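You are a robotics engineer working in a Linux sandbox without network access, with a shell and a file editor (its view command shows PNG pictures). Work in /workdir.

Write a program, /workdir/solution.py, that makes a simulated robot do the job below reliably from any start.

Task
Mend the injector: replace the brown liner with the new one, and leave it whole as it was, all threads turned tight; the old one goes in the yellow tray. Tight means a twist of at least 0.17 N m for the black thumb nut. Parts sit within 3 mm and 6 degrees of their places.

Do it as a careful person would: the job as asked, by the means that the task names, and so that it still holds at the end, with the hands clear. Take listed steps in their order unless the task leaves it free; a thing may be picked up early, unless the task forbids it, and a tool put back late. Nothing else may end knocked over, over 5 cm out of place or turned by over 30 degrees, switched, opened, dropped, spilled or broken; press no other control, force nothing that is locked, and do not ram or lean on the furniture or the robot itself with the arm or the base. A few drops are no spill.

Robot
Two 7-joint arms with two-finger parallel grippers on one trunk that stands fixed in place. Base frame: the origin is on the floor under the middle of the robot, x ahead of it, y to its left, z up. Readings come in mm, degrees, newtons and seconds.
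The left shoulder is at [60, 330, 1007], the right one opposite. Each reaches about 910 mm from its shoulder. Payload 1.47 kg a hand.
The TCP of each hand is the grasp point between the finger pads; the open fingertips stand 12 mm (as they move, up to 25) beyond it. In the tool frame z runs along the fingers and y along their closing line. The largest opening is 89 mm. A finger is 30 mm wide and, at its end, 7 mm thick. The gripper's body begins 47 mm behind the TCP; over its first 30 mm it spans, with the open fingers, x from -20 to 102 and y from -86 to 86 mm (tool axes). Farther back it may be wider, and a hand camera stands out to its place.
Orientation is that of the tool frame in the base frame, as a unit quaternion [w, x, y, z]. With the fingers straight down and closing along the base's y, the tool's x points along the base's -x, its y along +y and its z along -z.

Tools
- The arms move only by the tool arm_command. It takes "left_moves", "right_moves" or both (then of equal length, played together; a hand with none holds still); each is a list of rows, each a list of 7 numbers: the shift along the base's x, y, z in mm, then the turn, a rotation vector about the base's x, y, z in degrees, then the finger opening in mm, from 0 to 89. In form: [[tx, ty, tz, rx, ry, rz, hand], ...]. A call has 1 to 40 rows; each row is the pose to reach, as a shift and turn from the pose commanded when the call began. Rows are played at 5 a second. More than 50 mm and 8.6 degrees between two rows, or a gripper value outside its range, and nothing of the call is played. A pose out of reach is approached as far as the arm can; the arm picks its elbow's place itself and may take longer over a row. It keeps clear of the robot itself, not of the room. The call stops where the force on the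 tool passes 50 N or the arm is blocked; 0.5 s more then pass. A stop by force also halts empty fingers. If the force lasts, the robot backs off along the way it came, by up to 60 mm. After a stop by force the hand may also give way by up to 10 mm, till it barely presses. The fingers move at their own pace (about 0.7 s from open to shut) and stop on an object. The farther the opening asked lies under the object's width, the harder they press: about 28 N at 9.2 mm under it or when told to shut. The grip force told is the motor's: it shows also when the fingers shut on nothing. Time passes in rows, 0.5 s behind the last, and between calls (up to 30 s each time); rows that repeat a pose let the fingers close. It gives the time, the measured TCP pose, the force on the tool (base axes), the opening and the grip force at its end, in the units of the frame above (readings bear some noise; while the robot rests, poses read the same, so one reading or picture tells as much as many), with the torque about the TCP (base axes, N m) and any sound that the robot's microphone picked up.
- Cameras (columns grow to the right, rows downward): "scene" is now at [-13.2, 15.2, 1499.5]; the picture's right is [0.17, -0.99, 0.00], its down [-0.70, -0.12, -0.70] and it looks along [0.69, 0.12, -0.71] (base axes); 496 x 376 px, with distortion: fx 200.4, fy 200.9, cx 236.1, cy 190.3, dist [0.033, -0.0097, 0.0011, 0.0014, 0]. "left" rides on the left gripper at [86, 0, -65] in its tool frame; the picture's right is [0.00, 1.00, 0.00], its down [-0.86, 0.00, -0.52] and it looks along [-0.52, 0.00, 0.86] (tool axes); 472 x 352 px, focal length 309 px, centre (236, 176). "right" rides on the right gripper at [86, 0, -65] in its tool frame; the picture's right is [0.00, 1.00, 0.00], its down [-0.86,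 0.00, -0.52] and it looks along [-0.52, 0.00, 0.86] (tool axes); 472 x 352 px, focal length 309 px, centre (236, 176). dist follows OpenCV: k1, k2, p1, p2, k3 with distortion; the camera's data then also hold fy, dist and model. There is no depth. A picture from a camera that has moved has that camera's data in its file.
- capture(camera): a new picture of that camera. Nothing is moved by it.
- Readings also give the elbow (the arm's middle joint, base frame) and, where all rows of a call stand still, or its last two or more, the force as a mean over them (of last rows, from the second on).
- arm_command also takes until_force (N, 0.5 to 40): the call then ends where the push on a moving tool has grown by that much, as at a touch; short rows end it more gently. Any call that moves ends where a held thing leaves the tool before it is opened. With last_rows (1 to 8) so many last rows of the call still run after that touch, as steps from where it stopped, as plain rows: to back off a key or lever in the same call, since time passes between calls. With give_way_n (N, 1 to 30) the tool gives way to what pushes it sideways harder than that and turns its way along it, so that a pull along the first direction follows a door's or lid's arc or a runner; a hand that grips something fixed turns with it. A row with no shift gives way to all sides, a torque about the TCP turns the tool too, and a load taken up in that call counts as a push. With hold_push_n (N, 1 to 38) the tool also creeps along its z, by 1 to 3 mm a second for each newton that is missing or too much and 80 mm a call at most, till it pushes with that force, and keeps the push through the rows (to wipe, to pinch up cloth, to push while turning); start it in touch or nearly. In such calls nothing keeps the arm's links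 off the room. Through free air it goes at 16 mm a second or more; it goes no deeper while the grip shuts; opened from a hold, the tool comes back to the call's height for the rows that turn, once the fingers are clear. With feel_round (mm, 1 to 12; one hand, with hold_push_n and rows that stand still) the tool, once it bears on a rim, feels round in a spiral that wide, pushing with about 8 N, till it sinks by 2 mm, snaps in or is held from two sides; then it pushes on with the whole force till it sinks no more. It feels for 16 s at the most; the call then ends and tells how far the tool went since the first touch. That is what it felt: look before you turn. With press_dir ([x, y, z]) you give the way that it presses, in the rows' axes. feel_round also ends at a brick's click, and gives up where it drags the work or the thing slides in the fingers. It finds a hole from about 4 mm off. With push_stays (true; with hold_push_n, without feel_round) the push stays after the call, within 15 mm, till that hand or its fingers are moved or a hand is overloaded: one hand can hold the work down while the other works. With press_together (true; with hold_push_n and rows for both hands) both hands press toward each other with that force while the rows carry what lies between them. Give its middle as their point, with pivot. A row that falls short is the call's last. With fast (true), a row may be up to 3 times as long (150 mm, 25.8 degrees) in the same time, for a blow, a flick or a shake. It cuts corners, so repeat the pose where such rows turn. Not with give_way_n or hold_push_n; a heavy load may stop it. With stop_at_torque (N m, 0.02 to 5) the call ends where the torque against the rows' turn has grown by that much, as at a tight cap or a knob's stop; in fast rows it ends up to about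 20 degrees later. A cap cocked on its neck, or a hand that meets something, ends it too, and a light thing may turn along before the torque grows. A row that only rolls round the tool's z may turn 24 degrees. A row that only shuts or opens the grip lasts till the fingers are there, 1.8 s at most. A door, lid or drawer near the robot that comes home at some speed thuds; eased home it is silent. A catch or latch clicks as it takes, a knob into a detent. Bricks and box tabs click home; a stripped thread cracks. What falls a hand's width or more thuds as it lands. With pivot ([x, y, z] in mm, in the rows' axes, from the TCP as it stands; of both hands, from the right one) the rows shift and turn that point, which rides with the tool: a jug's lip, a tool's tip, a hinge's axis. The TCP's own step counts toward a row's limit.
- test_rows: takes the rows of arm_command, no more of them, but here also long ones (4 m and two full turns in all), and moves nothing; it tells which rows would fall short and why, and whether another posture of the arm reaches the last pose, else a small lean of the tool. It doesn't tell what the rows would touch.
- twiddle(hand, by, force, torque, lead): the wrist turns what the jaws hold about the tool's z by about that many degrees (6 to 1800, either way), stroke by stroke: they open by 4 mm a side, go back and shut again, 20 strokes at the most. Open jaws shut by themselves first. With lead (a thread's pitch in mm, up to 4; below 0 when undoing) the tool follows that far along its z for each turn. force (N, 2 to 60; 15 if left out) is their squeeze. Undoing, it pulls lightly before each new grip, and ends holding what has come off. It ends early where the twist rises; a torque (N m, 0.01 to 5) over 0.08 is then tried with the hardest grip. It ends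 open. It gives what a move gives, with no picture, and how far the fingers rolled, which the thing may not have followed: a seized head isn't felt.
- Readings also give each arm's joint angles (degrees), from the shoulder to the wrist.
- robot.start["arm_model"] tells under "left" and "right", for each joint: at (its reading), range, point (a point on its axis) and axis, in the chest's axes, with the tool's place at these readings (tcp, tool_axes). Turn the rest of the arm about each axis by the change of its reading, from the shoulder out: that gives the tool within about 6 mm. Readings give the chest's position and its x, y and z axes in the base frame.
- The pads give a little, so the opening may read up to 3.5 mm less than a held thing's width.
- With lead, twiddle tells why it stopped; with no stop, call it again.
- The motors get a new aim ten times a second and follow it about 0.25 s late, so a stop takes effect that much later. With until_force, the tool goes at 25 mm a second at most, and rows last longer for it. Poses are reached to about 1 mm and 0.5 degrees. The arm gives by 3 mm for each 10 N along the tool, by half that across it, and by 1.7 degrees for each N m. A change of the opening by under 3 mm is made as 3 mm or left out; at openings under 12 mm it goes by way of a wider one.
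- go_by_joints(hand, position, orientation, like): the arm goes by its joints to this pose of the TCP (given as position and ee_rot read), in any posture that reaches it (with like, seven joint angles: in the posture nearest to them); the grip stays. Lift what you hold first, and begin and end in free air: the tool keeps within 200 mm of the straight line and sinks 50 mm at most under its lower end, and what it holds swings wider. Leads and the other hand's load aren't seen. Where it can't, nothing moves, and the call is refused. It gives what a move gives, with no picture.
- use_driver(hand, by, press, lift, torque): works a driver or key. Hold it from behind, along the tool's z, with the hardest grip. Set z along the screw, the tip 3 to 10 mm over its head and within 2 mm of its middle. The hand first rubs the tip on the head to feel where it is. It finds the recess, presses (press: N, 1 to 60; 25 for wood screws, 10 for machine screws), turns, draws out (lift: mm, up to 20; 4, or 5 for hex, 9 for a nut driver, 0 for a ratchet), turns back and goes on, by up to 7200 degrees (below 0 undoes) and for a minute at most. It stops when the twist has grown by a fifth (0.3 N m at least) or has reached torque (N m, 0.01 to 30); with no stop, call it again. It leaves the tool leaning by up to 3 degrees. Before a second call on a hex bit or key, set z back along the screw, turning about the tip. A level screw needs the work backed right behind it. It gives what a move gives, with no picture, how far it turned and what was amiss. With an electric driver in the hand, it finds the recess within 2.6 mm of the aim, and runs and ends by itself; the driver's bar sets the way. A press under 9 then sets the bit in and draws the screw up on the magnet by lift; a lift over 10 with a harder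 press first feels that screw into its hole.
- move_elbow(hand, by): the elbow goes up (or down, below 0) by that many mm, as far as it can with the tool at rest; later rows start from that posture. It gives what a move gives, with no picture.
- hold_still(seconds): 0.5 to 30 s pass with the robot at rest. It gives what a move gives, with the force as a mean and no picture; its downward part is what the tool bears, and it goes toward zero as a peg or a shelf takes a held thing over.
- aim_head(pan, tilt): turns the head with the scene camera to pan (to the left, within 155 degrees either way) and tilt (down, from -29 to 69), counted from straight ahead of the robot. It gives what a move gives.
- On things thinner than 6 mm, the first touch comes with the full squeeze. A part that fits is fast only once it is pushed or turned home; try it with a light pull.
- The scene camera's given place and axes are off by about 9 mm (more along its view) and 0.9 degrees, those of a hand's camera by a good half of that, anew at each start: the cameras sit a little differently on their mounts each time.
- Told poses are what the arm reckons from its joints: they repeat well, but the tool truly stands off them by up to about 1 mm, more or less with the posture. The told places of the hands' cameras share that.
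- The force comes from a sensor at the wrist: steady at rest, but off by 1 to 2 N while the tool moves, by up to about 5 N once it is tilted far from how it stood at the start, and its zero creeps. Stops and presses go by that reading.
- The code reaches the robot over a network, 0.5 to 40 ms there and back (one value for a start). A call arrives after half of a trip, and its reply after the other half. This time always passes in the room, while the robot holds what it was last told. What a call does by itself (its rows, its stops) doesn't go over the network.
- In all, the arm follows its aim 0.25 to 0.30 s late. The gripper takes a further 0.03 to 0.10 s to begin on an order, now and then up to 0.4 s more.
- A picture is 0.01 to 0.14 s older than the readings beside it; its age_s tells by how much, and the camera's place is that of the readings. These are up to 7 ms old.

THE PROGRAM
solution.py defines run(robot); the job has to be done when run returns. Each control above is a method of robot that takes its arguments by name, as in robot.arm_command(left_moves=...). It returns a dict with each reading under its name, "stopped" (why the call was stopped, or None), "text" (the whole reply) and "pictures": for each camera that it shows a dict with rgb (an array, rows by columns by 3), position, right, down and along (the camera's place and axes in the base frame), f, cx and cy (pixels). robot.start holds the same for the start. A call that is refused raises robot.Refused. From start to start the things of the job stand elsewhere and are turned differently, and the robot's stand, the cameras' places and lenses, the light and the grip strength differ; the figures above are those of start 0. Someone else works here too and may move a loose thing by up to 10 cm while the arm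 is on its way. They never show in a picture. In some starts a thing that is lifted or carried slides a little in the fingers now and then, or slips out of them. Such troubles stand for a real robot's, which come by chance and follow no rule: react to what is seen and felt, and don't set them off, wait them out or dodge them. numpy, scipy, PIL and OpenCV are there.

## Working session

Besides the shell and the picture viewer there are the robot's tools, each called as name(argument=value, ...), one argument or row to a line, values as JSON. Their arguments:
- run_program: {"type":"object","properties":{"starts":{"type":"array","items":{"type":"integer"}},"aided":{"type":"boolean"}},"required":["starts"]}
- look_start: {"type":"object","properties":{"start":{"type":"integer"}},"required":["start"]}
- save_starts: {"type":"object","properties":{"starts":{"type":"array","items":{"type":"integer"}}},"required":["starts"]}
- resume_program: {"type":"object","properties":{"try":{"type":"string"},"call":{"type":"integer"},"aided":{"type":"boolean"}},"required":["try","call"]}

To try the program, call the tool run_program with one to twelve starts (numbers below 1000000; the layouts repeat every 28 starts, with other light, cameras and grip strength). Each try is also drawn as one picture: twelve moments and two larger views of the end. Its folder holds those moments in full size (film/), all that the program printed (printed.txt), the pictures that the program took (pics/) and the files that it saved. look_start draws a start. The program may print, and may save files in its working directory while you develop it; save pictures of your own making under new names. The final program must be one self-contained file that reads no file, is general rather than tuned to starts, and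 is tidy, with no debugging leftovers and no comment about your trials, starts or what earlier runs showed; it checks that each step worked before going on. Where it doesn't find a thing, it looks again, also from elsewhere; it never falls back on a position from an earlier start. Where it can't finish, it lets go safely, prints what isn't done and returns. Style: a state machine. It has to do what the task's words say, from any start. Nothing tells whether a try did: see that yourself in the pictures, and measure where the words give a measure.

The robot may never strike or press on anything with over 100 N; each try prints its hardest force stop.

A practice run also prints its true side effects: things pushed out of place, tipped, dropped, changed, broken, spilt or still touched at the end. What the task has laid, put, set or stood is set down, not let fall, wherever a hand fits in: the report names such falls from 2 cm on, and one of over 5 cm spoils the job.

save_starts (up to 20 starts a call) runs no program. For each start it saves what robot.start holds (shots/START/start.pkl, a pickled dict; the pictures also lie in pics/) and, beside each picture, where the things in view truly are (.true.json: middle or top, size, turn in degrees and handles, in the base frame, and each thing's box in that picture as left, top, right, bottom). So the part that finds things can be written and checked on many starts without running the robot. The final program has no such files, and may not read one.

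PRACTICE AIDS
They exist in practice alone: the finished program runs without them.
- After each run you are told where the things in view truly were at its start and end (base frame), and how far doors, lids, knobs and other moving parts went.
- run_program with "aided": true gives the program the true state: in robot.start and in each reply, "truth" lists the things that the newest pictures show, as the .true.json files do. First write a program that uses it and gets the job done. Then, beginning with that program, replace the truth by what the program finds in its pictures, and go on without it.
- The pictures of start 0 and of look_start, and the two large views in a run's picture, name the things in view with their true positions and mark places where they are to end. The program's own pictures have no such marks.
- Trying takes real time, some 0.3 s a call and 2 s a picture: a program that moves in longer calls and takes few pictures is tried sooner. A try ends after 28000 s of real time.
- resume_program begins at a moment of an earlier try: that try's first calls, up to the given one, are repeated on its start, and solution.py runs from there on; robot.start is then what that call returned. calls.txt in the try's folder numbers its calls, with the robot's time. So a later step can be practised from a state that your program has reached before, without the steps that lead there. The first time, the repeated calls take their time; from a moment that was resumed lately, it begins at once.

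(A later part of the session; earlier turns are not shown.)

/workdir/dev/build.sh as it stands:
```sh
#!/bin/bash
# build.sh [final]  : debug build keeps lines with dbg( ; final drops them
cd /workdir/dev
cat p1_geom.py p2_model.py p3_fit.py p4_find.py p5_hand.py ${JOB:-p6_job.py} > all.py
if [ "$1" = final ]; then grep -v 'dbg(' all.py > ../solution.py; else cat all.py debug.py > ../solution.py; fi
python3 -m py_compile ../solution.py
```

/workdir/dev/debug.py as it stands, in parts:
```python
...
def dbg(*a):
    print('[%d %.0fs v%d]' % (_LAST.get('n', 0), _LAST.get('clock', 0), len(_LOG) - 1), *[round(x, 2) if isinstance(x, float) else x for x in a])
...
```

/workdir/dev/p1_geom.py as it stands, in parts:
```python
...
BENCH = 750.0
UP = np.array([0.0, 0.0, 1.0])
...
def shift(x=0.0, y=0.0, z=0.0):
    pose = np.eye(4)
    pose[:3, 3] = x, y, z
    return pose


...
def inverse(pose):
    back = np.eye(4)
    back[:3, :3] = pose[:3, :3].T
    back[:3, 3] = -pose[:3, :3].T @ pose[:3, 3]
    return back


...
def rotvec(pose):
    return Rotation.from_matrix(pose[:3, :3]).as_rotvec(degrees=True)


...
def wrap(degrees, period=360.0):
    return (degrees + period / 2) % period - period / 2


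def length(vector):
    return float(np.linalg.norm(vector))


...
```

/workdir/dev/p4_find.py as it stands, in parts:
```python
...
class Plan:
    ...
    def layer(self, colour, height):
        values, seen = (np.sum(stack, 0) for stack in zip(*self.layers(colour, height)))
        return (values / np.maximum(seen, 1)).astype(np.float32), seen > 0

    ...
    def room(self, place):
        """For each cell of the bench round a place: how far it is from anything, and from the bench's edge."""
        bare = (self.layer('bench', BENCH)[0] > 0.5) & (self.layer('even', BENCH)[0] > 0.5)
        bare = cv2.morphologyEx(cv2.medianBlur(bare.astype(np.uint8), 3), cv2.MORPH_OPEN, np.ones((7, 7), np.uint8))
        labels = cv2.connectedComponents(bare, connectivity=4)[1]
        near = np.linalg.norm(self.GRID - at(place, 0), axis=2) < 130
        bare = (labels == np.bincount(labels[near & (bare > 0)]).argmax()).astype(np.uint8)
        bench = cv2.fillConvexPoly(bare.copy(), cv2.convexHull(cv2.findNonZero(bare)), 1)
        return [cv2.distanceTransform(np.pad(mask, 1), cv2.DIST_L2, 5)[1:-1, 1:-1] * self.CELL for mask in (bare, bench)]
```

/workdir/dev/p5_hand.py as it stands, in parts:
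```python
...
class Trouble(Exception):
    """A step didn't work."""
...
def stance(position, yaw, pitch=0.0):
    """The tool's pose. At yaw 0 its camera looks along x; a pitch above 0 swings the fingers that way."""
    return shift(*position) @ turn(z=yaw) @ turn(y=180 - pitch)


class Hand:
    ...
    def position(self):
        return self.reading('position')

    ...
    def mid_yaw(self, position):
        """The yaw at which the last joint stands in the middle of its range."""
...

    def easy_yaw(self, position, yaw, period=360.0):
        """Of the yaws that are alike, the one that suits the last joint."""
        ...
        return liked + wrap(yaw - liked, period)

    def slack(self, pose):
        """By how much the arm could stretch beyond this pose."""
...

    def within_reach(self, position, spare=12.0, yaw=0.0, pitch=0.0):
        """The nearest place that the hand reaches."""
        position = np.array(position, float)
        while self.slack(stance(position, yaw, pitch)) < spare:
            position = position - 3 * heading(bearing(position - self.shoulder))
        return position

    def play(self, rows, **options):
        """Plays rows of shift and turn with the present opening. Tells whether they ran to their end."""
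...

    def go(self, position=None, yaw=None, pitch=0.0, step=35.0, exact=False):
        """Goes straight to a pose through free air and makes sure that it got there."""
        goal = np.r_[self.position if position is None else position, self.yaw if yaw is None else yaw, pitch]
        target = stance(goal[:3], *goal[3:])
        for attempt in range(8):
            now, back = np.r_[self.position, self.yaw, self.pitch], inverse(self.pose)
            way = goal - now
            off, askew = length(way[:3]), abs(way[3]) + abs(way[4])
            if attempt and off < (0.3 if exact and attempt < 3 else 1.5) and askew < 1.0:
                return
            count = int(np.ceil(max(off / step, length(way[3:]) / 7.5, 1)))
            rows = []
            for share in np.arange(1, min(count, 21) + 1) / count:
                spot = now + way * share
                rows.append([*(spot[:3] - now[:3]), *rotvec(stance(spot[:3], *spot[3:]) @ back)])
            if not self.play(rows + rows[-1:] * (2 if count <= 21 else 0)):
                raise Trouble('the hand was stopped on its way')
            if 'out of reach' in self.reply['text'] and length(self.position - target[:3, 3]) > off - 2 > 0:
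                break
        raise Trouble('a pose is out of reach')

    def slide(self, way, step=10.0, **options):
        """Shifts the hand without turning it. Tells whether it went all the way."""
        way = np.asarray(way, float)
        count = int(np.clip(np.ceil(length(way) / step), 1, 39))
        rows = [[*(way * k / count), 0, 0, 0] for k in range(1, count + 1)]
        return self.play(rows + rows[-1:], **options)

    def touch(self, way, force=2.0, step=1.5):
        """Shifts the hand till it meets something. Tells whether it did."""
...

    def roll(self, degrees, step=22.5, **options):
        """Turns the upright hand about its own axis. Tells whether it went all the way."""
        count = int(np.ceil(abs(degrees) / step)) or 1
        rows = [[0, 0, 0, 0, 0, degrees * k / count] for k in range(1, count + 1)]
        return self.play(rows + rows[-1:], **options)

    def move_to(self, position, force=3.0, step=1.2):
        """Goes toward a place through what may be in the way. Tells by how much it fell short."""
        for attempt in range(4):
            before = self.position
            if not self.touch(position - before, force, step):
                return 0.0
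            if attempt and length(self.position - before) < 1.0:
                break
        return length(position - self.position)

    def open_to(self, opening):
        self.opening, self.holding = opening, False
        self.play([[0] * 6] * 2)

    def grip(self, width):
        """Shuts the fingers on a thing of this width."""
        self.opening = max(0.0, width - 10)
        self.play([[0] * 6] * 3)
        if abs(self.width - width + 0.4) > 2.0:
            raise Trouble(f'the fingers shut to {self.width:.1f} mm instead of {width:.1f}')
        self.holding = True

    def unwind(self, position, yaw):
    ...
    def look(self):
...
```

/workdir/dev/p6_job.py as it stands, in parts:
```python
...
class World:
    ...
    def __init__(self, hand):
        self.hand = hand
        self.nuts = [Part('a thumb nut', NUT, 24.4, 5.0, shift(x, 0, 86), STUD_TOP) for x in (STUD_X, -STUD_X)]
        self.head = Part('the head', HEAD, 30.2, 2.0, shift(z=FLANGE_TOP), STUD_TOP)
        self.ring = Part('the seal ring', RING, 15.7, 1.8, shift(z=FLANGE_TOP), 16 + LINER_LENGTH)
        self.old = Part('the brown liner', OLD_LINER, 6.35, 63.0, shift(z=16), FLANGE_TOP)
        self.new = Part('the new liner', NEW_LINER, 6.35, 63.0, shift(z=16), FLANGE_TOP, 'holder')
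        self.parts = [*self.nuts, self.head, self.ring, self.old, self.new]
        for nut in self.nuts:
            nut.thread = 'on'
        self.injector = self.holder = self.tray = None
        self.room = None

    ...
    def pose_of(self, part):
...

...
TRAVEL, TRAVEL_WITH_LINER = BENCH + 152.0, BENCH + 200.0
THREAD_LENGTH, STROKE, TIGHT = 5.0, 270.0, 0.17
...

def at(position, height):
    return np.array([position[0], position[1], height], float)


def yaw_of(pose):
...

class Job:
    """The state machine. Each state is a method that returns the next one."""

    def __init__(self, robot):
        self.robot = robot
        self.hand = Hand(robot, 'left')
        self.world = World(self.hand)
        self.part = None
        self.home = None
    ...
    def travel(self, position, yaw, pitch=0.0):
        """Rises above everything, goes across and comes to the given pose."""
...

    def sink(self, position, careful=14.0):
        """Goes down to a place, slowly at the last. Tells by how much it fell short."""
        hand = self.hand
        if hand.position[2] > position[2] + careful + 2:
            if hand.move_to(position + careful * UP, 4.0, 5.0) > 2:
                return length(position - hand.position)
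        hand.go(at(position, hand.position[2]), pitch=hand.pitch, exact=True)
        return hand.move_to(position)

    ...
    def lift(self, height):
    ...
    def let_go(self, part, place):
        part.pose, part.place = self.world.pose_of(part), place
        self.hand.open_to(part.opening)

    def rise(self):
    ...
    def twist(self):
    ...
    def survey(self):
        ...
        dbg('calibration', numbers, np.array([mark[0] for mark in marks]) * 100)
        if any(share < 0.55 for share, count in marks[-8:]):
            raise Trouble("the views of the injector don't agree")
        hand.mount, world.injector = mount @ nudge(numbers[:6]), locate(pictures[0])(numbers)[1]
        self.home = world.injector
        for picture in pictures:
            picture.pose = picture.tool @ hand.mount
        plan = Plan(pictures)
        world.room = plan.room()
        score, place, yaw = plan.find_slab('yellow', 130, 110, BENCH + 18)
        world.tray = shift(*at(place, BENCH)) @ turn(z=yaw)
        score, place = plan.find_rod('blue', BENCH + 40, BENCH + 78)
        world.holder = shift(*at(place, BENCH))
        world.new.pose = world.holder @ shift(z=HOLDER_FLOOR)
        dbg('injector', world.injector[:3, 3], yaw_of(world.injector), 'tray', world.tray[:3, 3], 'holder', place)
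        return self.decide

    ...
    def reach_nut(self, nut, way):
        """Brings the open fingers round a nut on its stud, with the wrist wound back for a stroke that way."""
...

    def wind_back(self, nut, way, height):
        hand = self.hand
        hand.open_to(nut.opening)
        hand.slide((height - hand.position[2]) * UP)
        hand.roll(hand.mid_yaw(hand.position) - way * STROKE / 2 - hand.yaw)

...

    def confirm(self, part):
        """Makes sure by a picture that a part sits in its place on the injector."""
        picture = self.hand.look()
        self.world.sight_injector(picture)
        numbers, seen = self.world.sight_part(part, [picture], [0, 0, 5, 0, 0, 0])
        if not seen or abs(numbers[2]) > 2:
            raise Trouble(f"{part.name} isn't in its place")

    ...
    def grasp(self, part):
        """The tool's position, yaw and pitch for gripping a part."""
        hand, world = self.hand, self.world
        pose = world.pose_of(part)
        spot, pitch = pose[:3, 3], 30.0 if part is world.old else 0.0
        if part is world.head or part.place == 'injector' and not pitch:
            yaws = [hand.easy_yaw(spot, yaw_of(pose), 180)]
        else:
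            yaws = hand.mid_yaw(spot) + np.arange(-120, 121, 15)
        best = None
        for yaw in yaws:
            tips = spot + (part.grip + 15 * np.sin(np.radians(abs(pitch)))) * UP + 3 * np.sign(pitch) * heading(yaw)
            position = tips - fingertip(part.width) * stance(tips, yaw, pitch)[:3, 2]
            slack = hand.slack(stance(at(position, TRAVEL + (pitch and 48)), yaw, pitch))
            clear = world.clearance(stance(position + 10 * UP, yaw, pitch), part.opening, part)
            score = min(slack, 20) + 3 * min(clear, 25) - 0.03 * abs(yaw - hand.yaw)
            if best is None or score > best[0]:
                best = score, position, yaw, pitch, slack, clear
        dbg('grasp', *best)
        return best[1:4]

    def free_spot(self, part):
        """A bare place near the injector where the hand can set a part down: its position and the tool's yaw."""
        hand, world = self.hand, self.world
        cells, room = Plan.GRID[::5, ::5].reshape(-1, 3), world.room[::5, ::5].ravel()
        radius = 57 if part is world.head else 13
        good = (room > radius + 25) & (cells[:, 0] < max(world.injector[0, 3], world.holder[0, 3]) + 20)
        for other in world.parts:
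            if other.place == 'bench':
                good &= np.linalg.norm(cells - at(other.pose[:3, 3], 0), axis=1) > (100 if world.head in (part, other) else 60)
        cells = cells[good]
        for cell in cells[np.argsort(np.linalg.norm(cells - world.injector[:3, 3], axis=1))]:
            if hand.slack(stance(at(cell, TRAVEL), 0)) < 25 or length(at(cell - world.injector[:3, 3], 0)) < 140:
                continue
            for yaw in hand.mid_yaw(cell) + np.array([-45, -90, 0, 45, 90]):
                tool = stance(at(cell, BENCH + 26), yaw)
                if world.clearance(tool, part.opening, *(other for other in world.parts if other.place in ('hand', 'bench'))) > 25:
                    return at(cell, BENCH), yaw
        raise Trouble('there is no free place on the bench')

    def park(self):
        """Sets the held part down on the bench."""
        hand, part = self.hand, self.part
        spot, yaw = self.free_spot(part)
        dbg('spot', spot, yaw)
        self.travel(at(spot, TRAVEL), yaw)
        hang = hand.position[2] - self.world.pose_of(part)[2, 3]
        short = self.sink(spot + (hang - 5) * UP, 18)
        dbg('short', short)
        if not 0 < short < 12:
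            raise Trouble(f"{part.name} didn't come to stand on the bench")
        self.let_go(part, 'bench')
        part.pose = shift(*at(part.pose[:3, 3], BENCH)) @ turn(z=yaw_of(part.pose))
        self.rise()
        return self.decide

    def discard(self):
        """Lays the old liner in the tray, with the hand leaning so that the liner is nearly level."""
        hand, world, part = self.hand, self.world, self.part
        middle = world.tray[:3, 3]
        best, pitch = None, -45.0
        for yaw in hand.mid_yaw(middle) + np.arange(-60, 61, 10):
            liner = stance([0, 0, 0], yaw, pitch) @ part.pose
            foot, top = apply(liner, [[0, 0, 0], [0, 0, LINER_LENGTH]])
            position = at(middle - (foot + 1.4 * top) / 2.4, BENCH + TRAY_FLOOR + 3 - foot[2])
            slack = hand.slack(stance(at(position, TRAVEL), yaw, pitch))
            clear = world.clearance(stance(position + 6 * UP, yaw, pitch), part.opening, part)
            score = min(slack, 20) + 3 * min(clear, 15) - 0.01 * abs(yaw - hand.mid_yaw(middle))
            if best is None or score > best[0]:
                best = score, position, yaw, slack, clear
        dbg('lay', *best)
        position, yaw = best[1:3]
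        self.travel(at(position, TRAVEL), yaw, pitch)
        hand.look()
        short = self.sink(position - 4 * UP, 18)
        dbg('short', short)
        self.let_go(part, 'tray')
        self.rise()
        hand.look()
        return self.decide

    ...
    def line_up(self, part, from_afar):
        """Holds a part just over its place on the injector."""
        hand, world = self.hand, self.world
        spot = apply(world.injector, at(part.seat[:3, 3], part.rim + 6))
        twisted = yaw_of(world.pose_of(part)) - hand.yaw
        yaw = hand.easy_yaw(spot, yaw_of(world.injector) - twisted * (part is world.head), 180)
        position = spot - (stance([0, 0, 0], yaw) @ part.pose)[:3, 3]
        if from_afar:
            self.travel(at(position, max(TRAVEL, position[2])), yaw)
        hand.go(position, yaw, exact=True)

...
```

View /tmp/a.png

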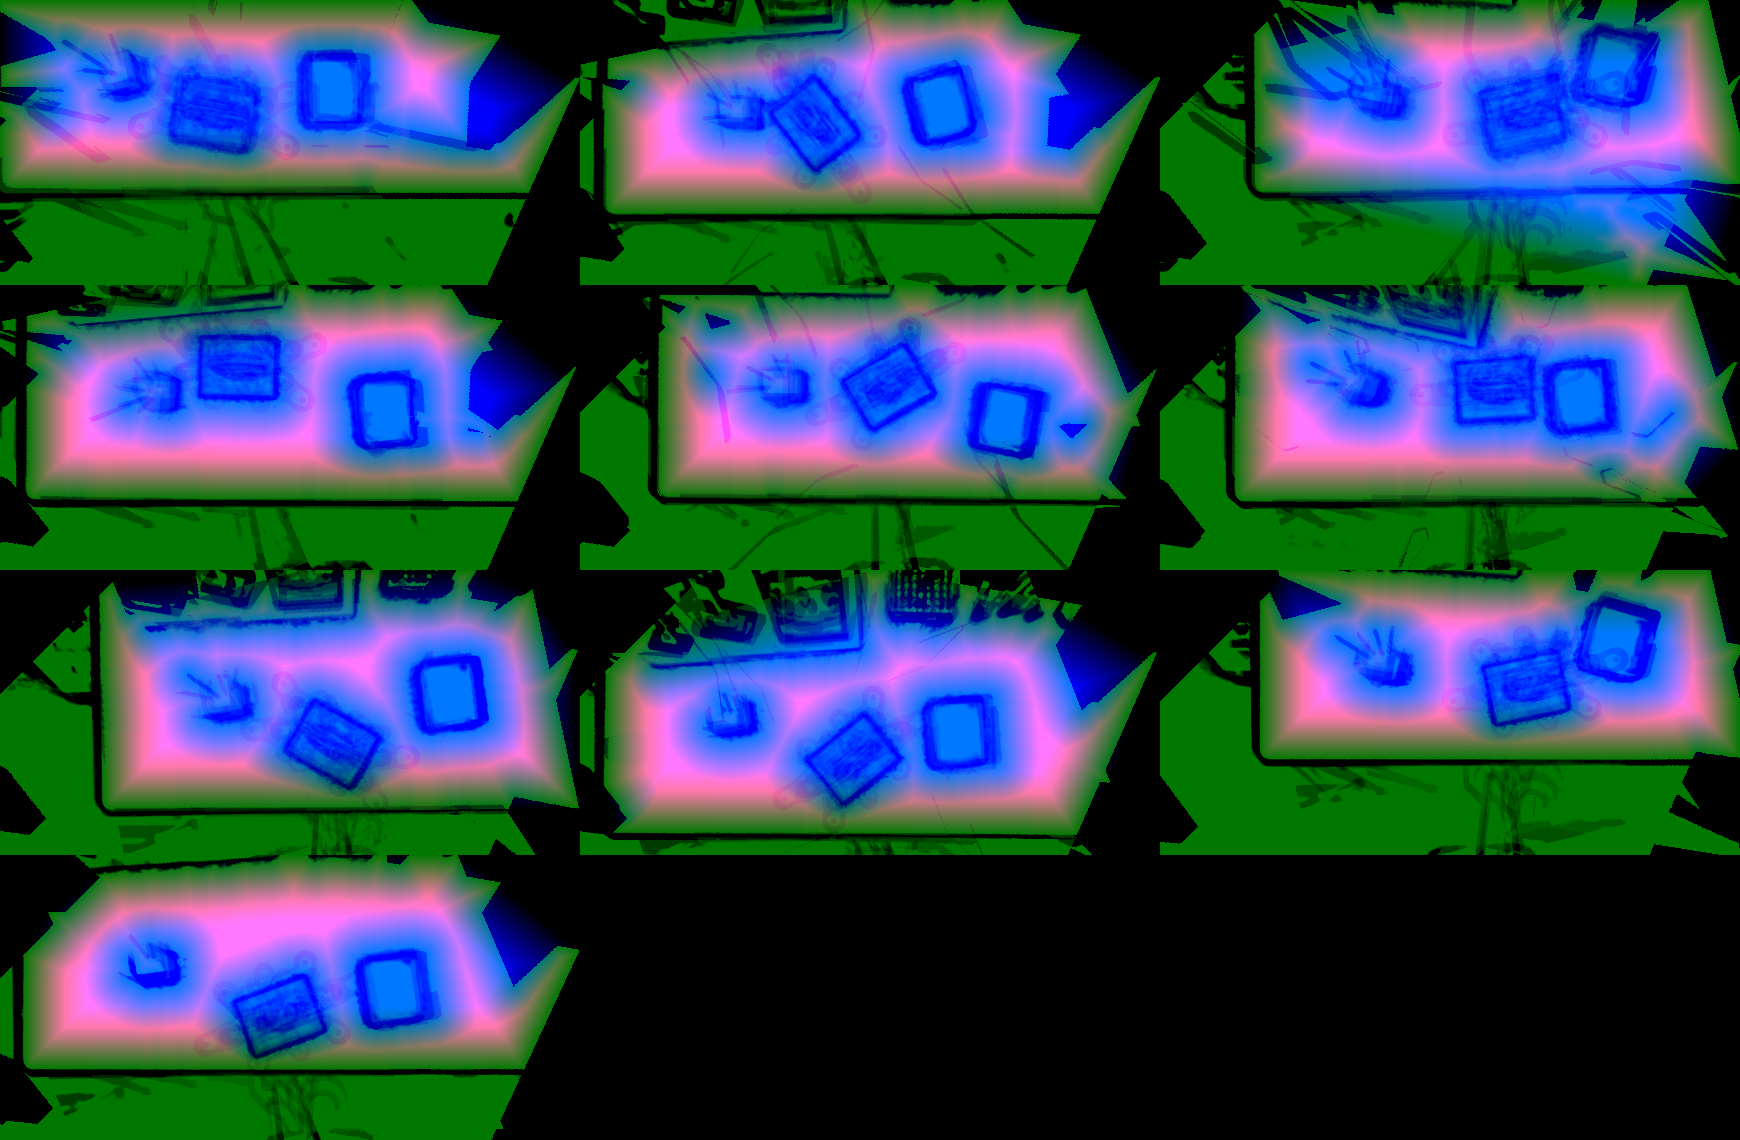

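```bash
cd /workdir; python3 - <<'E'
s=open('dev/p4_find.py').read()
s=s.replace("(self.layer('even', BENCH)[0] > 0.5)","(self.layer('even', BENCH)[0] > 0.62)").replace("cv2.MORPH_OPEN, np.ones((7, 7), np.uint8))\n        labels","cv2.MORPH_OPEN, np.ones((9, 9), np.uint8))\n        labels")
open('dev/p4_find.py','w').write(s)
s=open('dev/p5_hand.py').read()
a=s.index('    def go(self'); b=s.index('    def slide(')
s=s[:a]+'''    def path(self, start, goal, step):
        """Poses on the straight way between two stances, drawn in where the arm wouldn't reach."""
        spare = min(8.0, *(self.slack(stance(end[:3], *end[3:])) - 0.1 for end in (start, goal)))
        spots = np.array([np.r_[self.within_reach(spot[:3], spare, *spot[3:]), spot[3:]] for spot in np.linspace(start, goal, 100)])
        gaps = np.diff(spots, axis=0)
        effort = np.r_[0, np.cumsum(np.maximum(np.linalg.norm(gaps[:, :3], axis=1) / step, np.linalg.norm(gaps[:, 3:], axis=1) / 8))]
        marks = np.linspace(0, effort[-1], int(effort[-1]) + 2)[1:]
        return np.stack([np.interp(marks, effort, column) for column in spots.T], 1)

    def go(self, position=None, yaw=None, pitch=0.0, step=35.0, within=1.5):
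        """Goes to a pose through free air and makes sure that it got there."""
        goal = np.r_[self.position if position is None else position, self.yaw if yaw is None else yaw, pitch]
        for attempt in range(8):
            now, back = np.r_[self.position, self.yaw, self.pitch], inverse(self.pose)
            off, askew = length((goal - now)[:3]), length((goal - now)[3:])
            if off < (within if attempt < 3 else 1.5) and askew < (0.7 if attempt < 3 else 1.5):
                return
            spots = self.path(now, goal, step)
            rows = [[*(spot[:3] - now[:3]), *rotvec(stance(spot[:3], *spot[3:]) @ back)] for spot in spots[:21]]
            if not self.play(rows + rows[-1:] * (len(spots) <= 21)):
                raise Trouble('the hand was stopped on its way')
            if 'out of reach' in self.reply['text'] and length(self.position - goal[:3]) > off - 2 > 0:
                break
        raise Trouble('a pose is out of reach')

'''+s[b:]
s=s.replace("position = position - 3 * heading","position = position - heading")
s=s.replace('''        rows = [[0, 0, 0, 0, 0, degrees * k / count] for k in range(1, count + 1)]
        return self.play(rows + rows[-1:], **options)''','''        rows = [[0, 0, 0, 0, 0, degrees * k / count] for k in range(0 if first is None else -1, count + 1)]
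        return self.play(rows + rows[-1:], **options)''') if 0 else s
a=s.index('    def roll('); b=s.index('    def move_to(')
s=s[:a]+'''    def roll(self, degrees, step=22.5, opening=None, rise=0.0, **options):
        """Turns the upright hand about its own axis, after setting its fingers and its height. Tells whether it
        went all the way."""
        count = int(np.ceil(abs(degrees) / step)) or 1
        rows = [[0, 0, rise, 0, 0, degrees * k / count] for k in range(1, count + 1)]
        if opening is not None:
            self.opening, self.holding = opening, False
            rows = [[0] * 6, [0] * 6, [0, 0, rise, 0, 0, 0]] + rows
        return self.play(rows, **options)

'''+s[b:]
s=s.replace('''        self.play([[0] * 6] * 3)
        if abs(self.width''','''        self.play([[0] * 6] * 3)
        self.check_grip(width)

    def check_grip(self, width):
        if abs(self.width''')
s=s.replace('''        self.opening, self.holding = opening, False
        self.play([[0] * 6] * 2)''','''        if opening != self.opening:
            self.opening, self.holding = opening, False
            self.play([[0] * 6] * 2)''')
open('dev/p5_hand.py','w').write(s)

s=open('dev/p6_job.py').read()
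a=s.index('def at(position'); b=s.index('class Job')
s=s[:a]+s[b:]
s=s.replace("world.room = plan.room()","world.room, world.margin = plan.room(world.injector[:3, 3])").replace("self.room = None","self.room = self.margin = None")
s=s.replace('''        cells = cells[good]
        for cell in cells[np.argsort(np.linalg.norm(cells - world.injector[:3, 3], axis=1))]:''','''        cost = np.linalg.norm(cells - at(world.injector[:3, 3], 0), axis=1) - np.minimum(world.margin[::5, ::5].ravel(), 130)
        for cell in cells[good][np.argsort(cost[good])]:''')
s=s.replace('''    def sink(self, position, careful=14.0):''','''    def sink(self, position, careful=14.0, within=0.5):''').replace("pitch=hand.pitch, exact=True)","pitch=hand.pitch, within=within)").replace("hand.go(position, yaw, exact=True)","hand.go(position, yaw, within=0.35)")
a=s.index('    def wind_back'); b=s.index('    def confirm')
s=s[:a]+'''    def stroke(self, nut, degrees, **options):
        """Grips a nut and turns it. Tells whether it turned all the way."""
        whole = self.hand.roll(degrees, opening=nut.width - 10, **options)
        self.hand.check_grip(nut.width)
        return whole

    def wind_back(self, nut, way, height):
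        hand = self.hand
        hand.roll(hand.mid_yaw(hand.position) - way * STROKE / 2 - hand.yaw, opening=nut.opening, rise=height - hand.position[2])

    def unscrew(self):
        """Turns a nut back, stroke by stroke, till a light pull lifts it."""
        hand, nut = self.hand, self.part
        height = self.reach_nut(nut, 1)
        for stroke in range(14):
            self.stroke(nut, STROKE)
            if stroke >= 6 and not hand.touch(4 * UP, 3.0, 1.0):
                dbg('off after', stroke + 1)
                nut.thread = 'off'
                nut.pose = inverse(hand.pose) @ shift(*at(hand.position, BENCH + nut.seat[2, 3] + THREAD_LENGTH + 4))
                nut.place = 'hand'
                self.lift(14)
                return self.decide
            self.wind_back(nut, 1, height)
        raise Trouble("the nut doesn't come off")

    def screw(self):
        """Runs a nut down and tightens it."""
        hand, nut = self.hand, self.part
        height = self.reach_nut(nut, -1)
        for stroke in range(14):
            seated = not self.stroke(nut, -STROKE, rise=-0.8, stop_at_torque=0.12)
            self.wind_back(nut, -1, height)
            if seated:
                break
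        else:
            raise Trouble("the nut doesn't run down")
        dbg('seated after', stroke + 1)
        for torque in (0.3, 0.25, 0.2):
            zero, yaw = self.twist(), hand.yaw
            whole = self.stroke(nut, -120, step=5, stop_at_torque=torque)
            dbg('twist', torque, whole, hand.yaw - yaw, self.twist() - zero)
            self.wind_back(nut, -1, height)
        nut.thread = 'tight'
        self.rise()
        self.confirm(nut)
        return self.decide

'''+s[b:]
s=s.replace('''        if part is world.head or part.place == 'injector' and not pitch:
            yaws = [hand.easy_yaw(spot, yaw_of(pose), 180)]''','''        if part is world.head and part.place == 'bench':
            yaws = [part.yaw + wrap(yaw_of(pose) - part.yaw, 180)]
        elif part.place == 'injector' and not pitch:
            yaws = [hand.easy_yaw(spot, yaw_of(pose), 180)]''')
s=s.replace('''        part.pose, part.place = self.world.pose_of(part), place
''','''        part.pose, part.place, part.yaw = self.world.pose_of(part), place, self.hand.yaw
''')
s=s.replace('''        self.travel(at(spot, TRAVEL), yaw)
        hang =''','''        dbg(hand.look() and 'lifted')
        self.travel(at(spot, TRAVEL), yaw)
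        dbg(hand.look() and 'carried')
        hang =''').replace("self.sink(spot + (hang - 5) * UP, 18)","self.sink(spot + (hang - 5) * UP, 18, 1.5)\n        dbg(hand.look() and 'down')")
s=s.replace("short = self.sink(position - 4 * UP, 18)","short = self.sink(position - 10 * UP, 24, 1.5)\n        dbg(hand.look() and 'down')")
open('dev/p6_job.py','w').write(s)
E
dev/build.sh
```

```text
(no output)
```

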